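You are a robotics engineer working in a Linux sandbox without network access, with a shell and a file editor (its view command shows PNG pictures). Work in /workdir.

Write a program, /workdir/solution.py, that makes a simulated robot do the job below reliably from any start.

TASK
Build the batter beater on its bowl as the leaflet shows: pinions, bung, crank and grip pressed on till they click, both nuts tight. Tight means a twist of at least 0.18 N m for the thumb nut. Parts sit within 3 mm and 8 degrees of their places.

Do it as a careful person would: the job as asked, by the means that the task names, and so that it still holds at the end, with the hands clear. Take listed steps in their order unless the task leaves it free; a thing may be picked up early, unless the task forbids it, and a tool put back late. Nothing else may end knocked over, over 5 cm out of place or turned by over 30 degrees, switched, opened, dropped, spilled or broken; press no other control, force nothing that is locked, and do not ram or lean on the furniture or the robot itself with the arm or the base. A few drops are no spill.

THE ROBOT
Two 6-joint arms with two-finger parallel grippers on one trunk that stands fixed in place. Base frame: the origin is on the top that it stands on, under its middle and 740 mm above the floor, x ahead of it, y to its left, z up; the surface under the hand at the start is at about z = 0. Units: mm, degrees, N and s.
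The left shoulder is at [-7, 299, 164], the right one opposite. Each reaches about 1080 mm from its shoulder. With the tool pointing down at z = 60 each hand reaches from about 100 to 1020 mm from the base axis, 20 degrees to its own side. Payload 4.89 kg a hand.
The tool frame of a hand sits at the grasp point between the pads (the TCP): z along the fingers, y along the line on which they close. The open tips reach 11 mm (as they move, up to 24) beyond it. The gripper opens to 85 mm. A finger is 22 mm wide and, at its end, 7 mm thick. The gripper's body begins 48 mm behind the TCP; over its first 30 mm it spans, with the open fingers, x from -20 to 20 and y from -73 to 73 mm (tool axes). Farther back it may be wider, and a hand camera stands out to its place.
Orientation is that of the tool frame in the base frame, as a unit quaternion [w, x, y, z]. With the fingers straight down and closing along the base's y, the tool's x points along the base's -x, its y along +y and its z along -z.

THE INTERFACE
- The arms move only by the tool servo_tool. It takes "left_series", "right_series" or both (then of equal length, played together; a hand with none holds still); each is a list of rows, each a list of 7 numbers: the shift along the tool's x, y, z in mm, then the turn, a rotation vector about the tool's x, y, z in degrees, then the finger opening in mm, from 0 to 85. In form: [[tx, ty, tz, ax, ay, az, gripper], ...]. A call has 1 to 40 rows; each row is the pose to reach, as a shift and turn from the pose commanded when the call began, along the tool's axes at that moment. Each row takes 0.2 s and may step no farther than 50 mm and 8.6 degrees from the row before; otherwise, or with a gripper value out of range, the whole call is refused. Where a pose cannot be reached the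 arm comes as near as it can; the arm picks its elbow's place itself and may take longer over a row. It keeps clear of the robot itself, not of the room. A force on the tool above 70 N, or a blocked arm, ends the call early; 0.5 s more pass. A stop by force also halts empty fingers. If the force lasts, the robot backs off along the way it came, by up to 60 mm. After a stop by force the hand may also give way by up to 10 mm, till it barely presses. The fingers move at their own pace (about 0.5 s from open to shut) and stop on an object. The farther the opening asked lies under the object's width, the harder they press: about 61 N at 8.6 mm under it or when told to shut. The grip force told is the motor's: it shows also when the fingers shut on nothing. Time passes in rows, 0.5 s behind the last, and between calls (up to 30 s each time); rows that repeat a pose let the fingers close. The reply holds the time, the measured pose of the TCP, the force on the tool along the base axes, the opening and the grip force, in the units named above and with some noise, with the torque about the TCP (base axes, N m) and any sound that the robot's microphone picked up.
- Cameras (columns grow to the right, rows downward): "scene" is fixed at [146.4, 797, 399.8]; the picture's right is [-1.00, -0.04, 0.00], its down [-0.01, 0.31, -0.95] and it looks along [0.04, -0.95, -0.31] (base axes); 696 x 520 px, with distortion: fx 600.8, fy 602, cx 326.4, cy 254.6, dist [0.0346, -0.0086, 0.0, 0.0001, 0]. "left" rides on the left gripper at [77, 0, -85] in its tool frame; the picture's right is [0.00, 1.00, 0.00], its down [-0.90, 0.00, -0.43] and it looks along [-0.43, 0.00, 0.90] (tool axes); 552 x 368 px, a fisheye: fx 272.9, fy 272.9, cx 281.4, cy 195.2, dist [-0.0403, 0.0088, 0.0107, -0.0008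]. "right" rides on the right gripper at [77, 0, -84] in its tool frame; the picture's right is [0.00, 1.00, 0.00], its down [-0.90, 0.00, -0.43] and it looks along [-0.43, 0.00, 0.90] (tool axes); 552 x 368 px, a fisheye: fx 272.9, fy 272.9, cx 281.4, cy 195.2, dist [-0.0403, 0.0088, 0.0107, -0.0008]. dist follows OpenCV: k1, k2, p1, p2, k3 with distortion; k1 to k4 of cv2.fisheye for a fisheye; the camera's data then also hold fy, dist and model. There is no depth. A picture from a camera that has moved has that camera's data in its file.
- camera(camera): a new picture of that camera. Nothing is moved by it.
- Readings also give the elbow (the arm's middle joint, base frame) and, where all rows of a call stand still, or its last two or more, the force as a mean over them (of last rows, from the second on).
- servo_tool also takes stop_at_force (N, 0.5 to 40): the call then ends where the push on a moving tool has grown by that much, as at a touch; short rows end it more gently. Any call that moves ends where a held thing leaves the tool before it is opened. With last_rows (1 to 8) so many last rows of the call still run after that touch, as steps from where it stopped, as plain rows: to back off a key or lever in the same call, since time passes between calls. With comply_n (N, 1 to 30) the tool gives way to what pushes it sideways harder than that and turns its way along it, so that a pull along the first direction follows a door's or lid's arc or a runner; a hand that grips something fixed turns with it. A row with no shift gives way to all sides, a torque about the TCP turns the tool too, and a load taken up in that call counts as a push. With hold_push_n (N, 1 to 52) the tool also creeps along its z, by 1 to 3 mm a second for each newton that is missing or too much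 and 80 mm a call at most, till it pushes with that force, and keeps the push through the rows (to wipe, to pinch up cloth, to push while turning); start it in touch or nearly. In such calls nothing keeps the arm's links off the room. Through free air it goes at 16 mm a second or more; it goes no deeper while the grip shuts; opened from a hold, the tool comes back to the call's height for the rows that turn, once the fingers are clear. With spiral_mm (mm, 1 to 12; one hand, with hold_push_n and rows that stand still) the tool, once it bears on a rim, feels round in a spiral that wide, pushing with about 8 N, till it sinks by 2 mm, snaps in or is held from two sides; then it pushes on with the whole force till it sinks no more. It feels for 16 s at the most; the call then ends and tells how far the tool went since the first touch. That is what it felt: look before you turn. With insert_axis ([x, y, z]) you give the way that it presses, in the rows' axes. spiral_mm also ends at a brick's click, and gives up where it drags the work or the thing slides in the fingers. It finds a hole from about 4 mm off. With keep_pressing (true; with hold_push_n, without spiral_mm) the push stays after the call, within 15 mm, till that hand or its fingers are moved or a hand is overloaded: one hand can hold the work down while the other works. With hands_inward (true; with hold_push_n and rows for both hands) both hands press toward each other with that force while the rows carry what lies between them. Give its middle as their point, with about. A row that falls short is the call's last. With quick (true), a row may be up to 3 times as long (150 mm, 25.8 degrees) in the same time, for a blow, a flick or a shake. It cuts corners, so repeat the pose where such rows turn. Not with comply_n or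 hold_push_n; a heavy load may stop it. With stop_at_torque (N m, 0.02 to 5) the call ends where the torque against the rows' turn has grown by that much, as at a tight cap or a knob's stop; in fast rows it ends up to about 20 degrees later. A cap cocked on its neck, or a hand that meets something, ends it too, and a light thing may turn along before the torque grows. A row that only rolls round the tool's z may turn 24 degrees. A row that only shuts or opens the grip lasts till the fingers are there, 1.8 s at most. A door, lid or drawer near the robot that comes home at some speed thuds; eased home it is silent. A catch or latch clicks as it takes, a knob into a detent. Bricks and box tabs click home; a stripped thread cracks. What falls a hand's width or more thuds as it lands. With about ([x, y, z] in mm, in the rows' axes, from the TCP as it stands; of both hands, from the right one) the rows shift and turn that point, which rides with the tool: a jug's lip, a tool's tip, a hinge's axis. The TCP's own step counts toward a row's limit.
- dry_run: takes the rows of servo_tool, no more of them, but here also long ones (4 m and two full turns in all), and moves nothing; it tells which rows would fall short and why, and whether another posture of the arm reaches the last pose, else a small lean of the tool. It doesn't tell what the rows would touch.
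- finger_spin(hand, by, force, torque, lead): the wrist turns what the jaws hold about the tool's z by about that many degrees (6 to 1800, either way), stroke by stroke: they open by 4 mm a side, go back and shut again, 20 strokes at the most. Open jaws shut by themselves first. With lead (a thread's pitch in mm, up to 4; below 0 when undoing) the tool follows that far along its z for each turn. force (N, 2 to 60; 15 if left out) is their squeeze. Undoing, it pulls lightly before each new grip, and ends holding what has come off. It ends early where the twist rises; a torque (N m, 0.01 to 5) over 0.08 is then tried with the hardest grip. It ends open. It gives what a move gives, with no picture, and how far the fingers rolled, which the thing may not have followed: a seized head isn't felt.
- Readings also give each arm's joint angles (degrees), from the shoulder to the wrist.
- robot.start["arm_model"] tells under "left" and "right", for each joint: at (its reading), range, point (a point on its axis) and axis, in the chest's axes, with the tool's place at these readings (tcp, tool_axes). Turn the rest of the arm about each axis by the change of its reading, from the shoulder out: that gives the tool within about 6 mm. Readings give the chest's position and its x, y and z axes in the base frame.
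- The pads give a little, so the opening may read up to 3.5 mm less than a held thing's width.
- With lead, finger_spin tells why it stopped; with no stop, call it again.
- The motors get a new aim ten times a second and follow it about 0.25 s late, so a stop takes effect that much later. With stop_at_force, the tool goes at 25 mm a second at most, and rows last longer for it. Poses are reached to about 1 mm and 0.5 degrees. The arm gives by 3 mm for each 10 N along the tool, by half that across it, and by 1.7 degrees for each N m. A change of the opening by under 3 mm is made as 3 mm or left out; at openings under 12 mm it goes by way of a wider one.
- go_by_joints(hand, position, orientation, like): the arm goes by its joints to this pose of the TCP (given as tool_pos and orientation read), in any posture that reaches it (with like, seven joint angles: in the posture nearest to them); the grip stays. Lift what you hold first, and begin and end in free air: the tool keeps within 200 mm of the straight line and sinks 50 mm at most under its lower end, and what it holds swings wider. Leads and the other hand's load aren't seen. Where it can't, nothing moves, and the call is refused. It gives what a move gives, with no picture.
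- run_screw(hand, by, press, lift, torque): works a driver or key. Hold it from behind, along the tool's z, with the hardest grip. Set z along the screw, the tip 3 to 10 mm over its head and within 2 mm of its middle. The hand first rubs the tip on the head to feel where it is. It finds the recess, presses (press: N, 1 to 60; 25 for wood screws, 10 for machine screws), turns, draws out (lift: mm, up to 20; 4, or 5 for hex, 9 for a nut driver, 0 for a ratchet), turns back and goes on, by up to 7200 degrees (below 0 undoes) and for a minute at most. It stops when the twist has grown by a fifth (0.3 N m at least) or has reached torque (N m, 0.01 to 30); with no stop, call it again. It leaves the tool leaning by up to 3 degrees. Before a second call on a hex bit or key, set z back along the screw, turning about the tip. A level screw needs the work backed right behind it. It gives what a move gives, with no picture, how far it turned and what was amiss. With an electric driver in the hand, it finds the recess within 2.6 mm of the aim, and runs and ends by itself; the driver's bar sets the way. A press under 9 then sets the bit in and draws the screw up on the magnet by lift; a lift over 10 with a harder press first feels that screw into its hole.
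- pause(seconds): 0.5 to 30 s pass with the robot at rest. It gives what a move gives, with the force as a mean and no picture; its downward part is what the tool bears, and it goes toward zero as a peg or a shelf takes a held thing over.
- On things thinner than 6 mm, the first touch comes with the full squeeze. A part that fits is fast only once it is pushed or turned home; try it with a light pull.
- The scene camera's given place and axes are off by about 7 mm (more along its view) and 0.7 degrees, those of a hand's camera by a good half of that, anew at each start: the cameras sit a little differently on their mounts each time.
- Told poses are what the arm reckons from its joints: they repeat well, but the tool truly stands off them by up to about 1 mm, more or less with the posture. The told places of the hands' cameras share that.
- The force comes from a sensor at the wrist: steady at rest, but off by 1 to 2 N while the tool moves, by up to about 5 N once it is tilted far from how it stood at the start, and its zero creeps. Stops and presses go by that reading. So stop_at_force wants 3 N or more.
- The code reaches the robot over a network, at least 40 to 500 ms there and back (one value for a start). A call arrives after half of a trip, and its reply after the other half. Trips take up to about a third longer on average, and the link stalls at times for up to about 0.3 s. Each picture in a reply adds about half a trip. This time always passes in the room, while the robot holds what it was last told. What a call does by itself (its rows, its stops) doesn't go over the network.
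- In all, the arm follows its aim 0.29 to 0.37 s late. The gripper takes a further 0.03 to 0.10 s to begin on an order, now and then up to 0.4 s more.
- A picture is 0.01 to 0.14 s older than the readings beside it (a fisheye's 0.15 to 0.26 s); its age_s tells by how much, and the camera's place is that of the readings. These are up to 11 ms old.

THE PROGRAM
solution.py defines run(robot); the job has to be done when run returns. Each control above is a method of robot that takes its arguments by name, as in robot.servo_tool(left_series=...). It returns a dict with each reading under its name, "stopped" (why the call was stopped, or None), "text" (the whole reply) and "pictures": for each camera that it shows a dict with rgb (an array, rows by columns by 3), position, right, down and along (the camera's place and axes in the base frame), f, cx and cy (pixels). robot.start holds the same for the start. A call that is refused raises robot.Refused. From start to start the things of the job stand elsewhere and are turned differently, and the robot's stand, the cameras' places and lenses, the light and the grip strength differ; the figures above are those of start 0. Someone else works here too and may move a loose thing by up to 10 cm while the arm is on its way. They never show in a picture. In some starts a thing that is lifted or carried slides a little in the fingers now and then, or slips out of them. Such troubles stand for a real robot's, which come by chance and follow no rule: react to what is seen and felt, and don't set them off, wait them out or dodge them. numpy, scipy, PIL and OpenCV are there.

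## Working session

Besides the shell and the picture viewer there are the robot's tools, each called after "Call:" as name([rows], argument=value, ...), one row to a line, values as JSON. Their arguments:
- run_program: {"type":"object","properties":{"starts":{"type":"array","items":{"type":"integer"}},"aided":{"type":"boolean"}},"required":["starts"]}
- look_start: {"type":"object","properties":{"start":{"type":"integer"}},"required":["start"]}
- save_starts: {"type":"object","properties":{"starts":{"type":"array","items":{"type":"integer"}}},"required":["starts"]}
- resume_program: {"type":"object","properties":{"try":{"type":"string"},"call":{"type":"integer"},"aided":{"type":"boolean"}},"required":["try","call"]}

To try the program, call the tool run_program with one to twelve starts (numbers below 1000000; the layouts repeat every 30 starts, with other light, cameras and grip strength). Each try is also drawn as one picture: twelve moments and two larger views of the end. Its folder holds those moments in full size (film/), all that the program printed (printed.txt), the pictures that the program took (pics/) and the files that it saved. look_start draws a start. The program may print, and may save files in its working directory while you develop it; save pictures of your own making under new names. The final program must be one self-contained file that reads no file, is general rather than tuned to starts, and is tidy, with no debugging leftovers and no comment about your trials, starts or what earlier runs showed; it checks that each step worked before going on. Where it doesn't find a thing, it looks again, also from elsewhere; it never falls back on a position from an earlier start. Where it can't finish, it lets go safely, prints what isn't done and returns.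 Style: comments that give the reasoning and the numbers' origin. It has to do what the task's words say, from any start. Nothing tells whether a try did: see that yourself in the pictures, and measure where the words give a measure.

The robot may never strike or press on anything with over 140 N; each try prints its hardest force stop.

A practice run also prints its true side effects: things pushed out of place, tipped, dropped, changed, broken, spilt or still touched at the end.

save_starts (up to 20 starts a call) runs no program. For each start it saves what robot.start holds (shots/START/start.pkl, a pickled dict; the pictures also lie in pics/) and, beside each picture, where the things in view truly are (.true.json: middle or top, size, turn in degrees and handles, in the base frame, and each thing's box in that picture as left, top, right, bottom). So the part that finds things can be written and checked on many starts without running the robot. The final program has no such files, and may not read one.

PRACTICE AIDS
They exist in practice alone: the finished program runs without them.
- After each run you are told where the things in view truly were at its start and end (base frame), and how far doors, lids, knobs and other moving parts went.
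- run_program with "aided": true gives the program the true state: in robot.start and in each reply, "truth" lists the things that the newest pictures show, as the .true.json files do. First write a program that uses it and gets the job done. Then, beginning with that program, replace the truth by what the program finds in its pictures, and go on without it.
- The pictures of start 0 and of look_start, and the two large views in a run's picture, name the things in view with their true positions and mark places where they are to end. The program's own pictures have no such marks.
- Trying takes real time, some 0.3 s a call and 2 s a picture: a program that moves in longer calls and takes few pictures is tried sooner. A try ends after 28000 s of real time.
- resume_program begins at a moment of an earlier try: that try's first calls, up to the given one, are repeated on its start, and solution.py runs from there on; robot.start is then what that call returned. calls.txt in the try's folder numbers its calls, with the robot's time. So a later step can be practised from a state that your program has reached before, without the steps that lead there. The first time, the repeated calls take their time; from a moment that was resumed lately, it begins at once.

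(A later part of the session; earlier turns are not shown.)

```bash
cd /workdir && ls && wc -l sol/*.py && cat mk.sh && cat dev/knock.txt && cat dev/resume.py
```

```text
__pycache__
bak
dev
m.png
m2.png
mk.sh
p.sh
pics
runs
shots
sol
solution.py
start0
   71 sol/head.py
  110 sol/motion.py
  154 sol/shapes.py
  739 sol/task.py
  294 sol/vision.py
 1368 total
#!/bin/sh
cd /workdir; cat sol/head.py sol/motion.py sol/shapes.py sol/vision.py sol/task.py dev/log.py $1 > solution.py; python -m py_compile solution.py && python -m pyflakes solution.py 2>/dev/null; true
ST = {s.shape: s for s in ON_BOWL + ON_DECK}
def lay(hand, shape, tilt, spot, yaws=range(0, 360, 30)):
    step = ST[shape]; job.fetch(hand, step); home = hand.origin; job.set_down(hand, home)
    job.survey(hand, home[:2, 3]); home = min((p for k, p in job.loose if k is shape), key=lambda p: apart(p, home)); job.loose = [it for it in job.loose if it[1] is not home]
    for grip, width, release in rescue_grips(step, tilt):
        if tilt and release == tilt: break
        pick = job.choose_way(hand, [(home @ rigid(yaw=y) @ grip, home @ rigid(yaw=y)) for y in range(0, 360, int(shape.period or 30))], width + 16, least=1)
        drop = pick and job.choose_way(hand, [(p @ grip, p) for y in yaws for p in [rigid(*spot, y) @ shape.stance(tilt)]], width + 8, apply(np.linalg.inv(grip), shape.points[::5]), 0)
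        if drop:
            hand.move(*job.route(hand, hand.pose_of(raised(pick[0], 70))), opening=min(width + 16, 85))
            job.reach_down(hand, hand.pose_of(pick[0])); job.shut_on(hand, replace(step, width=width), pick[1], hand.pose_of(pick[0]))
            hand.to_height(job.top() + 25 + hand.hang(), step=20); job.set_down(hand, drop[1]); job.fell[shape] = np.array(spot[:2])
            return home
    raise Trouble('cannot lay')
def again(hand, shape, home):
    _log('==== test', shape.name)
    others = [i for i, s in enumerate(job.to_do) if s.shape is shape]
    try:
        for _ in range(4):
            job.survey(hand, job.fell[shape])
            _log('TRUTH', _tr(shape.name.split()[-1]))
            # keep only the stray one of this kind
            stray = [it for it in job.loose if it[0] is shape and (tilt_of(it[1]) or apart(it[1], rigid(*job.fell[shape])) < 30)]
            job.loose = stray + [it for it in job.loose if not any(it is s for s in stray)]
            if not stray: print(shape.name, 'NOT FOUND'); return
            pose = job.loose.pop(0)[1]
            try:
                if not tilt_of(pose) and job.take(hand, ST[shape], pose):
                    job.set_down(hand, home); print(shape.name, 'ok'); return
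                job.rescue(hand, ST[shape], pose)
            except Setback as e:
                print(shape.name, e); hand.to_height(hand.aim[2] + 45)
        print(shape.name, 'gave up')
    finally:
        job.fell.pop(shape); job.loose = []
"""python dev/resume.py RUN START PIC < body : builds solution.py that goes on from that picture's state"""
import sys, pickle, subprocess, textwrap
run, start, n = map(int, sys.argv[1:4])
d = pickle.load(open(f'/workdir/runs/{run:03d}_start{start}/p{n:03d}.pkl', 'rb'))
L = lambda a: f'np.array({a.tolist()})'
src = f'''

def _resumed(robot):
    job = Job(robot)
    SH = {{s.name: s for s in (BOWL, WHISK, DECK, BUSH, BUNG, WASHER, GEAR, PINION, POST, BRIDGE, NUT, CRANK, GRIP)}}
    job.left.mount[:], job.right.mount[:] = {L(d['mounts'][0])}, {L(d['mounts'][1])}
    job.work, job.base = {L(d['work'])}, SH[{d['base']!r}]
    job.built = [{', '.join(f"(SH[{k!r}], {L(p)})" for k, p in d['built'])}]
    job.to_do = (ON_BOWL + ON_DECK)[-{d['todo']}:]
    left, right = job.left, job.right
    for h in (left, right):
        h.read(robot.start, h.yaw); h.aim = h.pose.copy(); h.opening = min(h.gap, 85)
    def show(tag, *names):
        t = robot.camera(camera='scene')['truth']; t = t['things'] if isinstance(t, dict) else t
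        _log('SHOW', tag, [(x['name'], x['centre'], x['yaw'], x['tilt']) for x in t if any(n in x['name'] for n in names)])
{textwrap.indent(sys.stdin.read(), '    ')}

def run(robot):
    try: _resumed(_Spy(robot))
    except Exception: _log(_tb.format_exc()); _b.print(_tb.format_exc()[-600:])
'''
open('/workdir/dev/x.py', 'w').write(src)
subprocess.run(['/workdir/mk.sh', 'dev/x.py'])
print('picture was call', d['call'])
```

```bash
cd /workdir && cat sol/head.py sol/motion.py
```

```text
"""Build the batter beater on its bowl, in the leaflet's order."""
import contextlib
import itertools
import math
from dataclasses import dataclass, field, replace

import cv2
import numpy as np
from scipy import fft
from scipy.spatial.transform import Rotation


class Trouble(Exception):
    """A step could not be done."""


# ---------------------------------------------------------------- geometry

def rigid(x=0.0, y=0.0, z=0.0, yaw=0.0):
    """4 x 4 pose of an upright thing."""
    c, s = math.cos(math.radians(yaw)), math.sin(math.radians(yaw))
    return np.array([[c, -s, 0, x], [s, c, 0, y], [0, 0, 1, z], [0, 0, 0, 1.0]])


def twist(six):
    """4 x 4 pose from a shift (mm) and a rotation vector (degrees)."""
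    pose = np.eye(4)
    pose[:3, :3] = cv2.Rodrigues(np.radians(np.asarray(six[3:], float)))[0]
    pose[:3, 3] = six[:3]
    return pose


def untwist(pose):
    return np.r_[pose[:3, 3], np.degrees(cv2.Rodrigues(pose[:3, :3])[0].ravel())]


def tipped(tilt):
    """4 x 4 pose of a thing that is tipped about its y axis."""
    return twist([0, 0, 0, 0, tilt, 0])


def apply(pose, points):
    return np.asarray(points, float) @ pose[:3, :3].T + pose[:3, 3]


def yaw_of(pose):
    return math.degrees(math.atan2(pose[1, 0], pose[0, 0]))


def tilt_of(pose):
    """The reverse of tipped, in whole degrees from -179 to 180."""
    return -round(wrap(round(math.degrees(math.atan2(pose[2, 0], pose[2, 2])))))


def wrap(angle, period=360.0):
    """The angle brought to within half a period of zero."""
    return (angle + period / 2) % period - period / 2


def heading(yaw):
    return np.array([math.cos(math.radians(yaw)), math.sin(math.radians(yaw))])


def sunflower(index, spacing):
    """Points that cover a disc evenly from its middle outward; no place is farther from one than 1.2 spacings."""
    return spacing * math.sqrt(index) * heading(137.5 * index)


def apart(a, b):
    """Level distance between two poses."""
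    return float(np.hypot(*(a[:2, 3] - b[:2, 3])))


# ---------------------------------------------------------------- the arms

FINGERS_DOWN = np.diag([-1.0, 1.0, -1.0])
ROUNDING = np.array([0.8, 0.8, 0.8, 0.4, 0.4, 0.4])
GIVE = 0.39  # mm that the command runs ahead of the tool for each N of push along it


def tool_frame(pose):
    """4 x 4 frame of [x, y, z, yaw, pitch, roll]; at zero angles the fingers point down, the camera is to -x."""
    frame = np.eye(4)
    frame[:3, :3] = Rotation.from_euler('ZYX', [pose[3], -pose[4], pose[5]], degrees=True).as_matrix() @ FINGERS_DOWN
    frame[:3, 3] = pose[:3]
    return frame


def tool_pose(frame, near_yaw):
    """The reverse of tool_frame, with the yaw counted on from near_yaw."""
    yaw, pitch, roll = Rotation.from_matrix(frame[:3, :3] @ FINGERS_DOWN).as_euler('ZYX', degrees=True)
    return np.array([*frame[:3, 3], near_yaw + wrap(yaw - near_yaw), -pitch, roll])


class Arm:
    """Moves one hand through poses given in the base frame.

    servo_tool's rows count from the commanded pose, which is never told. `aim` stands in for it: it is reckoned on
    from the rows, and drawn toward the readings.
    """

    def __init__(self, robot, hand, yaw=0.0):
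        self.robot, self.hand = robot, hand
        self.sounds = []
        self.opening = 85.0
        self.read(robot.start, yaw)
        self.aim = self.pose.copy()

    def read(self, reply, near_yaw):
        w, x, y, z = reply[self.hand + '_orientation']
        self.frame = np.eye(4)
        self.frame[:3, :3] = Rotation.from_quat([x, y, z, w]).as_matrix()
        self.frame[:3, 3] = reply[self.hand + '_tool_pos']
        self.pose = tool_pose(self.frame, near_yaw)
        self.gap, self.squeeze = reply[self.hand + '_finger_gap'], reply[self.hand + '_gripper_force']
        self.force = np.array(reply[self.hand + '_force'])
        self.moment = np.array(reply[self.hand + '_moment'])
        self.stopped = reply['stopped']
        self.short = any('out of reach' in key for key in reply)
        if 'heard' in reply:
            self.sounds.append(reply['heard'])

    def path(self, way, step, turn):
        """Poses, each with its opening, at most step mm and turn degrees apart. A short waypoint keeps the remaining
        values; a bare number is a new opening, made while the hand stands still."""
        poses, a = [], np.r_[self.aim, self.opening]
        for point in way:
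            b = np.r_[a[:6], point] if np.isscalar(point) else np.r_[point, a[len(point):]]
            count = max(1, math.ceil(np.linalg.norm(b[:3] - a[:3]) / step), math.ceil(np.linalg.norm(b[3:6] - a[3:6]) / turn))
            poses += [a + (b - a) * (i + 1) / count for i in range(count)]
            a = b
        return poses

    def rows(self, poses):
        back = np.linalg.inv(tool_frame(self.aim))
        steps = [back @ tool_frame(pose) for pose in poses]
        return {self.hand + '_series': [
            [*s[:3, 3].tolist(), *Rotation.from_matrix(s[:3, :3]).as_rotvec(degrees=True).tolist(), float(np.clip(pose[6], 0, 85))]
            for s, pose in zip(steps, poses)]}

    def reaches(self, *way):
        """Whether the arm can go this way. Only the rows' ends are tried, so the last 110 mm down are cut fine."""
        *way, goal = way
        descent = [np.add(goal, [0, 0, over, 0, 0, 0]) for over in range(110, -1, -10)]
        return self.robot.dry_run(**self.rows(self.path(way + descent, 80, 30)[-40:]))['text'].startswith('every row')

    def move(self, *way, opening=None, step=40.0, turn=8.0, rest=0, **options):
        """Go through the waypoints, then rest for so many rows. True if nothing stopped the hand."""
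        self.opening = self.opening if opening is None else opening
        poses = self.path(way or [self.aim], step, turn)
        poses += [poses[-1]] * rest
        while poses:
            # One call holds 40 rows, and its rotation vectors have to stay under half a turn.
            count = min(40, next((i for i, pose in enumerate(poses) if abs(pose[3] - self.aim[3]) > 170), 40))
            now, poses = poses[:count], poses[count:]
            reply = self.robot.servo_tool(**self.rows(now), **options)
            self.opening = now[-1][6]
            self.read(reply, (self.aim[3] + now[-1][3]) / 2)
            self.track(now[-1][:6], options)
            if self.stopped or self.short:
                return False
        return True

    def push(self):
        """The force with which the tool presses down; a reading is off by up to 3 N, or 6 N if the tool leans far."""
        return self.force[2] if self.force[2] > (3 if abs(self.pose[4]) < 20 else 7) else 0.0

    def track(self, goal, options):
        """Bring the stand-in for the commanded pose up to date after a call."""
        push = self.push()
        # The arm stops at whole millimetres and half degrees, so an error up to that says little about the command.
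        # It is heeded in part after long moves, where it averages out, and not at all in fine ones.
        error, far = self.pose - goal, np.linalg.norm(goal[:3] - self.aim[:3]) > 30
        self.aim = self.pose - np.clip(error, -ROUNDING, ROUNDING) * (0.7 if far else 1)
        if push or 'hold_push_n' in options:
            self.aim[[0, 1, 4, 5]] = goal[[0, 1, 4, 5]]  # a pressing arm bends sideways and springs back
        if push or self.stopped or 'hold_push_n' in options:
            self.aim[2] = self.pose[2] - GIVE * push

    def to_height(self, z, **options):
        return self.move([*self.aim[:2], z], **options)
```

```bash
cd /workdir && cat sol/shapes.py
```

```text
# ---------------------------------------------------------------- shapes of the parts

def circle(x, y, r):
    a = np.linspace(0, 2 * np.pi, int(np.clip(4 * r, 16, 120)), endpoint=False)
    return np.stack([x + r * np.cos(a), y + r * np.sin(a)], 1), np.stack([-np.sin(a), np.cos(a)], 1)


def strokes(pairs, spacing=1.5):
    """Points and directions along straight lines, given by their ends."""
    points, directions = [], []
    for a, b in np.asarray(pairs, float):
        length = np.linalg.norm(b - a)
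        count = max(1, round(length / spacing))
        points += [a + (b - a) * (i + 0.5) / count for i in range(count)]
        directions += [(b - a) / length] * count
    return np.array(points), np.array(directions)


def teeth(count, first, root, tip, root_width, tip_width):
    """Outline of a gear whose teeth taper straight from root to tip; one points at the angle `first`."""
    corners = np.array([[root, -root_width / 2], [tip, -tip_width / 2], [tip, tip_width / 2], [root, root_width / 2]])
    ring = np.vstack([corners @ rigid(yaw=first + 360 * i / count)[:2, :2].T for i in range(count)])
    return strokes(list(zip(ring, np.roll(ring, -1, 0))))


@dataclass(eq=False)
class Shape:
    """A rigid thing in its own frame: upright drums and bores (x, y, radius, bottom, top), and other level edges."""
    name: str
    drums: list
    bores: list = field(default_factory=list)
    lines: list = field(default_factory=list)  # ((points, directions), height)
    cores: list = field(default_factory=list)  # drums that fill the other outlines: they hide, but show no edge
    period: float = 0.0  # degrees after which it looks the same again; 0 if it is round
    faces: tuple = ()  # heights of the level edges by which it is searched for; its top, if none are given
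    colour: tuple = ((-180, 180), (0, 1), (0, 1))  # ranges of hue (degrees), saturation and brightness
    least: float = 0.5  # likeness from which it counts as seen
    falls: tuple = ()  # how else it can lie, as tilts about its y axis
    cage: tuple = None  # radius and height at which wires, too thin to count as edges, hold it off the ground

    def __post_init__(self):
        rims = [(circle(x, y, r), z) for x, y, r, *ends in self.drums + self.bores for z in ends] + self.lines
        self.points = np.vstack([np.c_[p, np.full(len(p), z)] for (p, _), z in rims])
        self.directions = np.vstack([np.c_[d, np.zeros(len(d))] for (_, d), _ in rims])
        self.solids = np.array(self.drums + self.cores, float)
        self.bottom, self.top = self.solids[:, 3].min(), max(self.solids[:, 4].max(), self.points[:, 2].max())
        self.radius = float(np.hypot(self.points[:, 0], self.points[:, 1]).max())
        self.faces = self.faces or (self.top,)

    def lowest(self, pose):
        wires = [(*(self.cage[0] * heading(a)), self.cage[1]) for a in range(0, 360, 30)] if self.cage else []
        return apply(pose, [*self.points, *wires, (0, 0, self.bottom)])[:, 2].min()

    def stance(self, tilt):
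        """Its pose on the ground at z = 0, tipped by so much."""
        return rigid(z=-self.lowest(tipped(tilt))) @ tipped(tilt)

    def middle(self, pose):
        return apply(pose, (self.points.min(0) + self.points.max(0)) / 2)

    def edges(self, eye):
        """Points and directions of the edges that show from `eye`, with the flanks of the drums."""
        points, directions = [self.points], [self.directions]
        for x, y, r, low, high in self.drums:
            away = math.hypot(eye[0] - x, eye[1] - y)
            heights = np.arange(low + 1.5, high - 1, 2.0)
            if away > 2 * r and len(heights):
                toward, aside = math.atan2(eye[1] - y, eye[0] - x), math.acos(r / away)
                for a in (toward - aside, toward + aside):
                    points.append(np.c_[np.tile([x + r * math.cos(a), y + r * math.sin(a)], (len(heights), 1)), heights])
                    directions.append(np.tile([0, 0, 1.0], (len(heights), 1)))
        points, directions = np.vstack(points), np.vstack(directions)
        shown = ~self.hides(points, eye, -0.15)
        return points[shown], directions[shown]

    def hides(self, points, eye, margin):
        """Which of the points lie behind this shape, grown by margin, for the eye (all in its frame)."""
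        start, axes = points[:, :2] @ [1, 1j], self.solids[:, :2] @ [1, 1j]
        level, rise = complex(*eye[:2]) - start + 1e-9, eye[2] - points[:, 2] + 1e-9
        along = (axes - start[:, None]) / level[:, None]  # real part: where on its way to the eye a ray passes an axis
        ray, solid = np.nonzero(np.abs(along.imag) < (self.solids[:, 2] + margin) / np.abs(level)[:, None])
        _, _, radius, low, high = self.solids[solid].T
        first, last = np.sort(np.clip((np.stack([low + 0.02, high - 0.02]) - points[ray, 2]) / rise[ray], 0, 1), 0)
        passes = along[ray, solid]
        hit = (last > first) & (np.abs((np.clip(passes.real, first, last) - passes) * level[ray]) < radius + margin)
        ray, low, high = ray[hit], low[hit], high[hit]
        ends, blocked = start[ray] + np.stack([first[hit], last[hit]]) * level[ray], np.ones(len(ray), bool)
        for x, y, r, bottom, top in self.bores:
            blocked &= (high <= bottom) | (low >= top) | (np.abs(ends - complex(x, y)).max(0) >= r - margin)
        return np.bincount(ray[blocked], minlength=len(points)) > 0


def round_part(name, steps, bore=None, **more):
    """A turned part from its (radius, bottom, top) steps."""
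    bores = [(0, 0, bore, min(s[1] for s in steps), max(s[2] for s in steps))] if bore else []
    return Shape(name, [(0, 0, *step) for step in steps], bores, **more)


def joined(base, parts):
    """One shape from base and the (shape, pose) parts on it. Teeth only hide, since a gear may have turned."""
    drums, bores, lines, cores = list(base.drums), list(base.bores), list(base.lines), list(base.cores)
    for shape, pose in parts:
        for own, new in ((shape.drums, drums), (shape.bores, bores), (shape.cores, cores)):
            new += [(*apply(pose, [x, y, 0])[:2], r, low + pose[2, 3], high + pose[2, 3]) for x, y, r, low, high in own]
        if shape in (GEAR, PINION):
            cores.append((*pose[:2, 3], np.abs(shape.points[:, :2]).max(), pose[2, 3], pose[2, 3] + shape.faces[0]))
        else:
            turn = pose[:2, :2].T
            lines += [((points @ turn + pose[:2, 3], directions @ turn), z + pose[2, 3]) for (points, directions), z in shape.lines]
    return replace(base, drums=drums, bores=bores, lines=lines, cores=cores)


# Wide enough for a colour cast, the hand's shadow and some glare; they only tell apart parts of like outline.
TEAL, YELLOW = ((140, 215), (0.15, 1), (0, 1)), ((32, 70), (0.3, 1), (0, 1))
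RED, ORANGE, BROWN = ((-30, 12), (0.2, 1), (0, 1)), ((12, 34), (0.45, 1), (0, 1)), ((12, 36), (0.25, 1), (0, 1))
METAL, BLACK = ((-180, 180), (0, 0.4), (0.2, 1)), ((-180, 180), (0, 0.45), (0, 0.65))
SOCKETS, STUDS, FILLER, CRANK_PIN = [(0, 34), (0, -34)], [(46, 0), (-46, 0)], (-40, -33), (0, -48.3)
BOARD = 10.0  # top of the two boards that the kit lies on
HALF_CIRCLES = [(p[k], d[k]) for x in (46, -46) for p, d in [circle(x, 0, 13)] for k in [np.abs(p[:, 0]) > 46]]

# Sizes in mm, measured on the parts. Each frame is turned as the leaflet's view from above shows the part; its
# origin is under the part's axis, but the deck's is on its top face.
BOWL = Shape('bowl', [(x, y, 7.5, 6, 20) for x, y in SOCKETS], [(x, y, 3.3, 6, 20) for x, y in SOCKETS],
             lines=[(circle(0, 0, 70.5), 88), (circle(0, 0, 67.6), 88)], cores=[(0, 0, 1, 0, 6)], period=180, faces=(88,))
WHISK = round_part('whisk', [(6.4, 66, 80), (3.9, 80, 97.5), (2.9, 97.5, 107.8)], lines=[(circle(0, 0, 4.3), 19)],
                   cores=[(0, 0, 2.5, 0, 18)], faces=(19, 66, 80, 97.5, 107.8), colour=BLACK, least=0.4,
                   falls=(104,), cage=(21, 35))
# In the deck's frame, and only its top face, since its flanks mirror.
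WHISK_TIP = Shape('whisk tip', [], lines=[(circle(0, 0, 2.6), 18.8)], cores=[(0, 0, 2.6, 17.8, 18.8)])
DECK = Shape('deck', [(0, 0, 73, -5.3, 0), (0, 0, 6, 0, 21)] + [(x, y, 3, 0, 43) for x, y in STUDS],
             lines=[(circle(x, y, 8), 0) for x, y in SOCKETS] + [(circle(*FILLER, 9), 0)],
             cores=[(0, 0, 1, -13.3, -5.3)], period=360, faces=(0,), colour=TEAL)
BUSH = round_part('bush', [(7, 0, 5.7), (9.8, 5.7, 14.1)], 4.8, colour=YELLOW, falls=(90, 180))
BUNG = round_part('bung', [(8.3, 0, 7.6), (11.9, 7.6, 17)], colour=ORANGE, falls=(90, 180))
WASHER = round_part('washer', [(10.8, 0, 9.2)], 6.7, colour=METAL, falls=(90,))
GEAR = Shape('drive gear', [(0, 0, 10, 10, 16.5), (0, 0, 6, 16.5, 43), (0, 0, 4.75, 43, 56)],
             lines=[(teeth(18, 90, 18.8, 24, 4.2, 1.6), 10)], cores=[(0, 0, 21, 0, 10)], period=20, faces=(10,),
             colour=METAL, least=0.33, falls=(113,))
PINION = Shape('pinion', [], [(0, 0, 3.25, 0, 10.2)], lines=[(teeth(10, 0, 9.25, 13.6, 2.1, 1), 10.2)],
               cores=[(0, 0, 11, 0, 10.2)], period=36, colour=YELLOW, least=0.3)
POST = round_part('post', [(7.9, 0, 27.3)], 3.6, colour=BLACK, falls=(90,))
BRIDGE = Shape('bridge', [], [(x, y, 3.3, 0, 9) for x, y in STUDS] + [(0, 0, 6.2, 0, 9)],
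               lines=[(line, z) for z in (0, 9) for line in HALF_CIRCLES + [strokes([[(-46, y), (46, y)] for y in (13, -13)])]],
               cores=[(x, 0, 13, 0, 9) for x in np.linspace(-46, 46, 24)], period=180, colour=TEAL)
NUT = round_part('thumb nut', [(8, 0, 5), (12.65, 5, 14)], 3.3, colour=RED, falls=(90, 180))
CRANK = Shape('crank', [(0, 0, 9.8, 0, 14), (*CRANK_PIN, 9, 0, 9), (*CRANK_PIN, 2.8, 9, 23.8)], [(0, 0, 4.8, 0, 14)],
              lines=[(strokes([[(x, -9), (x, -41)] for x in (6.75, -6.75)]), z) for z in (2, 9)],
              cores=[(0, y, 6.75, 2, 9) for y in np.linspace(-14, -42, 10)], period=360, faces=(9, 14), colour=BLACK,
              falls=(90, -90))
GRIP = Shape('grip', [(0, 0, 9.7, 0, 15.4)], lines=[(circle(0, 0, r), z) for r, z in ((11.6, 29), (7, 33.3))],
             cores=[(0, 0, *step) for step in ((9.5, 15.4, 19), (10.2, 19, 23), (11.2, 23, 29), (7, 29, 33.3))],
             faces=(0, 29), colour=BROWN, least=0.4, falls=(86,))
```

```bash
cd /workdir && cat sol/vision.py
```

```text
# ---------------------------------------------------------------- seeing

FINGER_TIP = 24.0  # how far the tips reach beyond the TCP when they are no more than 25 mm apart


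def faint(colours):
    """Slope (levels per pixel) under which an edge counts for little: that of the boards' grain, 4 % of the light."""
    return 0.04 * (colours.mean(-1) + 30)


def tip_reach(gap):
    """The tips draw back on an arc as they open, to 11 mm at 85 mm."""
    return float(np.interp(gap, [25, 38, 45, 60, 85], [FINGER_TIP, 22.2, 21.2, 18.5, 11]))


class View:
    """A picture of a hand's fisheye camera. `mount` is shared by all its pictures: true pose = told pose @ mount."""

    def __init__(self, picture, mount, tool, gap):
        self.picture, self.mount, self.tool, self.gap = picture, mount, tool, gap
        self.rgb = cv2.GaussianBlur(picture['rgb'].astype(np.float32), (0, 0), 0.6)
        u, _, v = np.linalg.svd(np.stack([picture[axis] for axis in ('right', 'down', 'along')], 1))
        self.told = np.eye(4)
        self.told[:3, :3], self.told[:3, 3] = u @ v, picture['position']

    @property
    def frame(self):
        return self.told @ self.mount

    def project(self, points, frame=None):
        frame = self.frame if frame is None else frame
        x, y, z = np.moveaxis((points - frame[:3, 3]) @ frame[:3, :3], -1, 0)
        off_axis = np.hypot(x, y)
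        angle = np.arctan2(off_axis, z)
        scale = angle * np.polyval([*self.picture['dist'][::-1], 1], angle ** 2) / np.maximum(off_axis, 1e-9)
        return np.stack([self.picture['cx'] + self.picture['f'] * x * scale, self.picture['cy'] + self.picture['fy'] * y * scale], -1)

    def sample(self, pixels):
        """Colours at an array of rows by columns by (u, v)."""
        return cv2.remap(self.rgb, pixels.astype(np.float32), None, cv2.INTER_CUBIC, borderMode=cv2.BORDER_REPLICATE)

    def shows(self, points):
        """Which points are inside the picture's bright circle and not behind the gripper."""
        u, v = np.moveaxis(self.project(points), -1, 0)
        rows, columns = self.rgb.shape[:2]
        shown = (u > 4) & (u < columns - 5) & (v > 4) & (v < rows - 5)
        shown &= np.hypot(u - self.picture['cx'], v - self.picture['cy']) < 0.97 * self.picture['f']
        back = np.linalg.inv(self.tool)
        eye, local = apply(back, self.frame[:3, 3]), apply(back, points)
        for x in (11.5, 0, -11.5):  # front, middle and back of the 22 mm wide fingers
            at = eye + (local - eye) * np.clip((eye[0] - x) / np.maximum(eye[0] - local[..., :1], 1e-6), 0, 1)
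            behind_tip = tip_reach(self.gap) + 1 - at[..., 2]
            outward = np.abs(at[..., 1]) - self.gap / 2
            thick = np.interp(behind_tip, [0, 20, 21, 37, 38], [9, 9, 16, 16, 70])  # finger, knuckle, linkage
            shown &= ~((at[..., 0] < 11.6) & (behind_tip > 0) & (((outward > -1) & (outward < thick)) | (at[..., 2] < -40)))
        return shown

    def edges(self, shape, pose, others=()):
        """The shape's edges in this picture: points in its frame, their pixels and unit normals there."""
        eye = self.frame[:3, 3]
        local, directions = shape.edges(apply(np.linalg.inv(pose), eye))
        points = apply(pose, local)
        shown = self.shows(points)
        for other, place in others:
            back = np.linalg.inv(place)
            shown &= ~other.hides(apply(back, points), apply(back, eye), 0.5)
        pixels = self.project(points[shown])
        along = self.project(apply(pose, local[shown] + directions[shown])) - pixels
        along /= np.linalg.norm(along, axis=1, keepdims=True) + 1e-9
        return local[shown], pixels, along[:, ::-1] * [1, -1]

    def nearest_edges(self, pixels, normals, reach):
        """How far along each normal the best colour edge within reach (pixels) lies, and a weight for it."""
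        steps = np.arange(-reach - 1, reach + 1.01, 0.5)
        line = pixels[:, None] + steps[:, None] * normals[:, None]
        aside = (normals[:, ::-1] * [1, -1])[:, None]
        profile = sum(self.sample(line + k * aside) for k in (-0.8, 0, 0.8)) / 3
        slope, steps = np.linalg.norm(profile[:, 2:] - profile[:, :-2], axis=2), steps[1:-1]
        before, middle, after = slope[:, :-2], slope[:, 1:-1], slope[:, 2:]
        merit = ((middle >= before) & (middle >= after)) * np.sqrt(middle) * np.exp(-(steps[1:-1] / reach) ** 2)
        best = np.arange(len(pixels)), merit.argmax(1)
        between = 0.5 * (before[best] - after[best]) / np.minimum(before[best] - 2 * middle[best] + after[best], -1e-6)
        weight = (merit[best] > 0) * middle[best] ** 2 / (middle[best] ** 2 + (1.5 * faint(profile.mean(1))) ** 2)
        return steps[1:-1][best[1]] + 0.5 * np.clip(between, -1, 1), weight

    def agreement(self, pixels, normals):
        """Per edge point: near 1 where the picture has an edge that runs the same way, about 0 by chance."""
        aside = normals[:, ::-1] * [1, -1]
        a, b, c, d = np.moveaxis(self.sample(pixels[:, None] + 0.5 * np.stack([normals, -normals, aside, -aside], 1)), 1, 0)
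        across, along = ((a - b) ** 2).sum(1), ((c - d) ** 2).sum(1)
        return (across - along) / (across + along + faint((a + b) / 2) ** 2)


def likeness(shape, pose, views, others=()):
    """Mean agreement of the shape's edges with the pictures; a handful of points alone can't make it high."""
    total, count = 0.0, 10
    for view in views:
        _, pixels, normals = view.edges(shape, pose, others)
        if len(pixels):
            total, count = total + view.agreement(pixels, normals).sum(), count + len(pixels)
    return total / count


def least_likeness(shape, pose, views, others=()):
    """The likeness of those edges that run the way in which it is least. A board's side matches only one way."""
    ways = np.array([heading(angle) for angle in range(0, 180, 15)])
    total, count = 0.0, 10
    for view in views:
        _, pixels, normals = view.edges(shape, pose, others)
        if len(pixels):
            weights = (normals @ ways.T) ** 4
            total, count = total + view.agreement(pixels, normals) @ weights, count + weights.sum(0)
    return np.min(total / count)


def fit(shape, pose, views, slack, reach=2.5, others=(), about=None, mount_slack=(0,) * 6):
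    """The pose at which the shape's edges lie best on those in the pictures.

    slack is the error to expect in the given pose (mm along the axes of the frame `about`, by default its own, then
    degrees about them; 0 holds a value), reach the error in pixels. With mount_slack, the error to expect in the
    camera's told place, its mount is fitted too, and changed in place.
    """
    about = pose if about is None else about
    within = np.linalg.inv(about) @ pose
    prior = np.array([*slack, *mount_slack], float)
    free = np.flatnonzero(prior)
    values = np.r_[np.zeros(6), untwist(views[0].mount)]
    for window in [w for w in (12, 8, 5, 3.5) if w <= reach] + [min(reach, 2.5), 1.5, 1.5, 1.0]:
        found = []
        for view in views:
            local, pixels, normals = view.edges(shape, about @ twist(values[:6]) @ within, others)
            if len(pixels):
                offsets, weights = view.nearest_edges(pixels, normals, window)
                found.append((view, local, pixels + offsets[:, None] * normals, normals, weights))
        if not found:
            break

        def misses(v):
            place, mount = about @ twist(v[:6]) @ within, twist(v[6:])
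            return np.concatenate([((view.project(apply(place, local), view.told @ mount) - seen) * normals).sum(1)
                                   for view, local, seen, normals, _ in found])

        miss = misses(values)
        slopes = np.stack([(misses(values + 0.01 * np.eye(12)[i]) - miss) / 0.01 for i in free], 1)
        strength, step = np.concatenate([item[4] for item in found]), np.zeros(len(free))
        for _ in range(5):
            # Cauchy weights shut out edges of other things; a pixel's error is taken as 0.5, as neighbours err alike.
            weight = strength / (1 + ((miss + slopes @ step) / (0.3 * window)) ** 2) / 0.5 ** 2
            step = -np.linalg.solve(slopes.T @ (weight[:, None] * slopes) + np.diag(prior[free] ** -2),
                                    slopes.T @ (weight * miss) + values[free] / prior[free] ** 2)
        values[free] += step
        if any(mount_slack):
            views[0].mount[:] = twist(values[6:])
    return about @ twist(values[:6]) @ within


def level_edges(views, z, xs, ys):
    """The edges of the level plane at z as complex numbers of twice their angle, so that dark on light and light
    on dark add up. Only what truly lies at this height falls on the same place in pictures from different sides."""
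    plane = np.stack([*np.meshgrid(xs, ys), np.full((len(ys), len(xs)), z)], -1)
    total, count = 0, 0
    for view in views:
        flat, shown = view.sample(view.project(plane)), view.shows(plane)
        dy, dx = np.gradient(flat, axis=(0, 1))
        xx, yy, xy = (dx * dx).sum(2), (dy * dy).sum(2), (dx * dy).sum(2)
        total, count = total + shown * (xx - yy + 2j * xy) / (xx + yy + faint(flat) ** 2), count + shown
    return (total / np.maximum(count, 1)).astype(np.complex64)


def turns(shape):
    """Yaws through the shape's period, so close that its farthest point moves by 3 mm (172 = 3 mm x 180 / pi)."""
    return np.linspace(0, shape.period, max(1, round(shape.period * shape.radius / 172)), endpoint=False)


def stencil(cells, directions, size):
    """Spectrum of a pattern of edges, whose places and directions are complex numbers."""
    pattern = np.zeros(size, np.complex64)
    np.add.at(pattern, (np.rint(cells.imag).astype(int), np.rint(cells.real).astype(int)), (1j * directions) ** 2)
    return fft.fft2(pattern).conj()


def best_matches(spectrum_at, yaws, area, pad, count):
    """(match, x, y, yaw) at the peaks within the area (x0, x1, y0, y1). spectrum_at(xs, ys, size) gives a function
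    of the yaw, which gives the spectrum of the match on that grid."""
    xs, ys = (np.arange(math.floor(low) - pad, high + pad) for low, high in (area[:2], area[2:]))
    size = [fft.next_fast_len(len(v)) for v in (ys, xs)]
    spectrum, best, best_yaw = spectrum_at(xs, ys, size), np.full(size, -np.inf), np.zeros(size)
    for yaw in yaws:
        match = fft.ifft2(spectrum(yaw)).real
        best_yaw[match > best] = yaw
        best = np.maximum(best, match)
    best, peaks = best[pad:len(ys) - pad, pad:len(xs) - pad].copy(), []
    for _ in range(count):
        row, column = np.unravel_index(best.argmax(), best.shape)
        if best[row, column] > 0:
            peaks.append((best[row, column], xs[pad + column], ys[pad + row], best_yaw[pad + row, pad + column]))
        cv2.circle(best, (int(column), int(row)), 3, 0.0, -1)
    return peaks


def candidates(shape, views, z, area, count):
    """Upright poses at height z where the edges of the shape's faces match best."""
    points, directions = shape.points[:, :2] @ [1, 1j], shape.directions[:, :2] @ [1, 1j]

    def spectrum_at(xs, ys, size):
        faces = [(shape.points[:, 2] == face, fft.fft2(level_edges(views, z + face, xs, ys), size)) for face in shape.faces]
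        return lambda yaw: sum(seen * stencil(points[on] * turn, directions[on] * turn, size)
                               for on, seen in faces for turn in [complex(*heading(yaw))])

    return [rigid(x, y, z, yaw) for _, x, y, yaw in best_matches(spectrum_at, turns(shape), area, math.ceil(shape.radius) + 2, count)]


def cast(eye, points, z):
    """Where the points fall on the level plane at z, seen from the eye; as complex numbers."""
    return (eye + (points - eye) * (z - eye[2]) / (points[:, 2:] - eye[2]))[:, :2] @ [1, 1j]


def fallen_candidates(shape, view, stance, area, count):
    """Where the shape's outline in this stance, turned any way, matches best. The outline changes with the side that
    it is seen from, so the area is searched in tiles of 60 mm."""
    middle = apply(stance, shape.points).mean(0)
    stance, eye, peaks = rigid(*-middle[:2]) @ stance, view.frame[:3, 3], []
    span = np.linalg.norm(apply(stance, shape.points) - [0, 0, middle[2]], axis=1).max()
    yaws = np.linspace(0, 360, 1 if tilt_of(stance) == 180 else max(18, round(1.5 * span)), endpoint=False)
    for x, y in itertools.product(np.arange(area[0] + 30, area[1] + 29, 60), np.arange(area[2] + 30, area[3] + 29, 60)):
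        def outline(yaw, size):
            pose = rigid(x, y, 0, yaw) @ stance
            local, directions = shape.edges(apply(np.linalg.inv(pose), eye))
            cells, ahead = (cast(eye, apply(pose, points), middle[2]) for points in (local, local + directions))
            return stencil(cells - complex(x, y), ahead - cells, size) / (np.abs(ahead - cells) ** 2).sum()

        def spectrum_at(xs, ys, size):
            seen = fft.fft2(level_edges([view], middle[2], xs, ys), size)
            return lambda yaw: seen * outline(yaw, size)

        peaks += best_matches(spectrum_at, yaws, around(rigid(x, y), 30), math.ceil(1.5 * span) + 2, 3)
    return [rigid(x, y, 0, yaw) @ stance for _, x, y, yaw in sorted(peaks, reverse=True)[:count]]


def has_colour(shape, pose, views):
    """Whether the shape's broad faces have its colour in one of the pictures (in another they may glare)."""
    broad = shape.solids[shape.solids[:, 2] > 0.7 * shape.solids[:, 2].max()]
    points = apply(pose, [(x + 0.75 * r * c, y + 0.75 * r * s, top) for x, y, r, _, top in broad
                          for c, s in map(heading, range(0, 360, 30))])
    (hue_low, hue_high), *others = shape.colour
    for view in views:
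        colours = view.sample(view.project(points)[None])[0][view.shows(points)]
        if len(colours):
            hue, *rest = cv2.cvtColor(np.clip(np.median(colours, 0)[None, None] / 255, 0, 1), cv2.COLOR_RGB2HSV)[0, 0]
            if (hue - hue_low) % 360 <= hue_high - hue_low and all(low <= v <= high for v, (low, high) in zip(rest, others)):
                return True
    return False


def distinct(shape, views, poses, others, least):
    """(likeness, pose) of those poses that are like enough and of the right colour, the best first and each place once."""
    found = sorted(((likeness(shape, pose, views, others), pose) for pose in poses), key=lambda item: -item[0])
    found = [(score, pose) for score, pose in found if score > least and has_colour(shape, pose, views)]
    return [(score, pose) for i, (score, pose) in enumerate(found) if all(overlap(shape, pose, shape, p) < 0 for _, p in found[:i])]


def find(shape, views, heights, area, others=(), count=8, least=None):
    """Wherever the shape is seen upright with its bottom at one of the heights."""
    poses = []
    for z in heights:
        for pose in candidates(shape, views, z - shape.bottom, area, count):
            if shape.period and shape.radius > 70:  # a rim alone doesn't tell the turn
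                pose = max((pose @ rigid(yaw=yaw) for yaw in turns(shape)), key=lambda p: likeness(shape, p, views, others))
            poses.append(fit(shape, pose, views, (1.5, 1.5, 0, 0, 0, 3 * bool(shape.period)), 3.5, others))
    return distinct(shape, views, poses, others, least or shape.least)


def fit_fallen(shape, pose, views, reach=3.5, others=()):
    return fit(shape, pose, views, (2, 2, 0, 0, 0, 6), reach, others, about=rigid(*shape.middle(pose)))


def find_fallen(shape, views, heights, area, others=(), count=10):
    """Wherever the shape is seen on its side or its head, on one of the heights."""
    poses = [fit_fallen(shape, pose, views, 3.5, others) for z, tilt, view in itertools.product(heights, shape.falls, views)
             for pose in fallen_candidates(shape, view, rigid(z=z) @ shape.stance(tilt), area, count)]
    # Rims that are seen edge on show poorly, so the likeness is lower than that of a standing part.
    return distinct(shape, views, [pose for pose in poses if least_likeness(shape, pose, views, others) > 0.2], others, 0.3)


def overlap(shape, pose, other, place):
    """Above zero if the middles of two parts are too near for both to be there."""
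    return 15 - np.linalg.norm((shape.middle(pose) - other.middle(place))[:2])


def around(pose, reach):
    x, y = pose[:2, 3]
    return x - reach, x + reach, y - reach, y + reach
```

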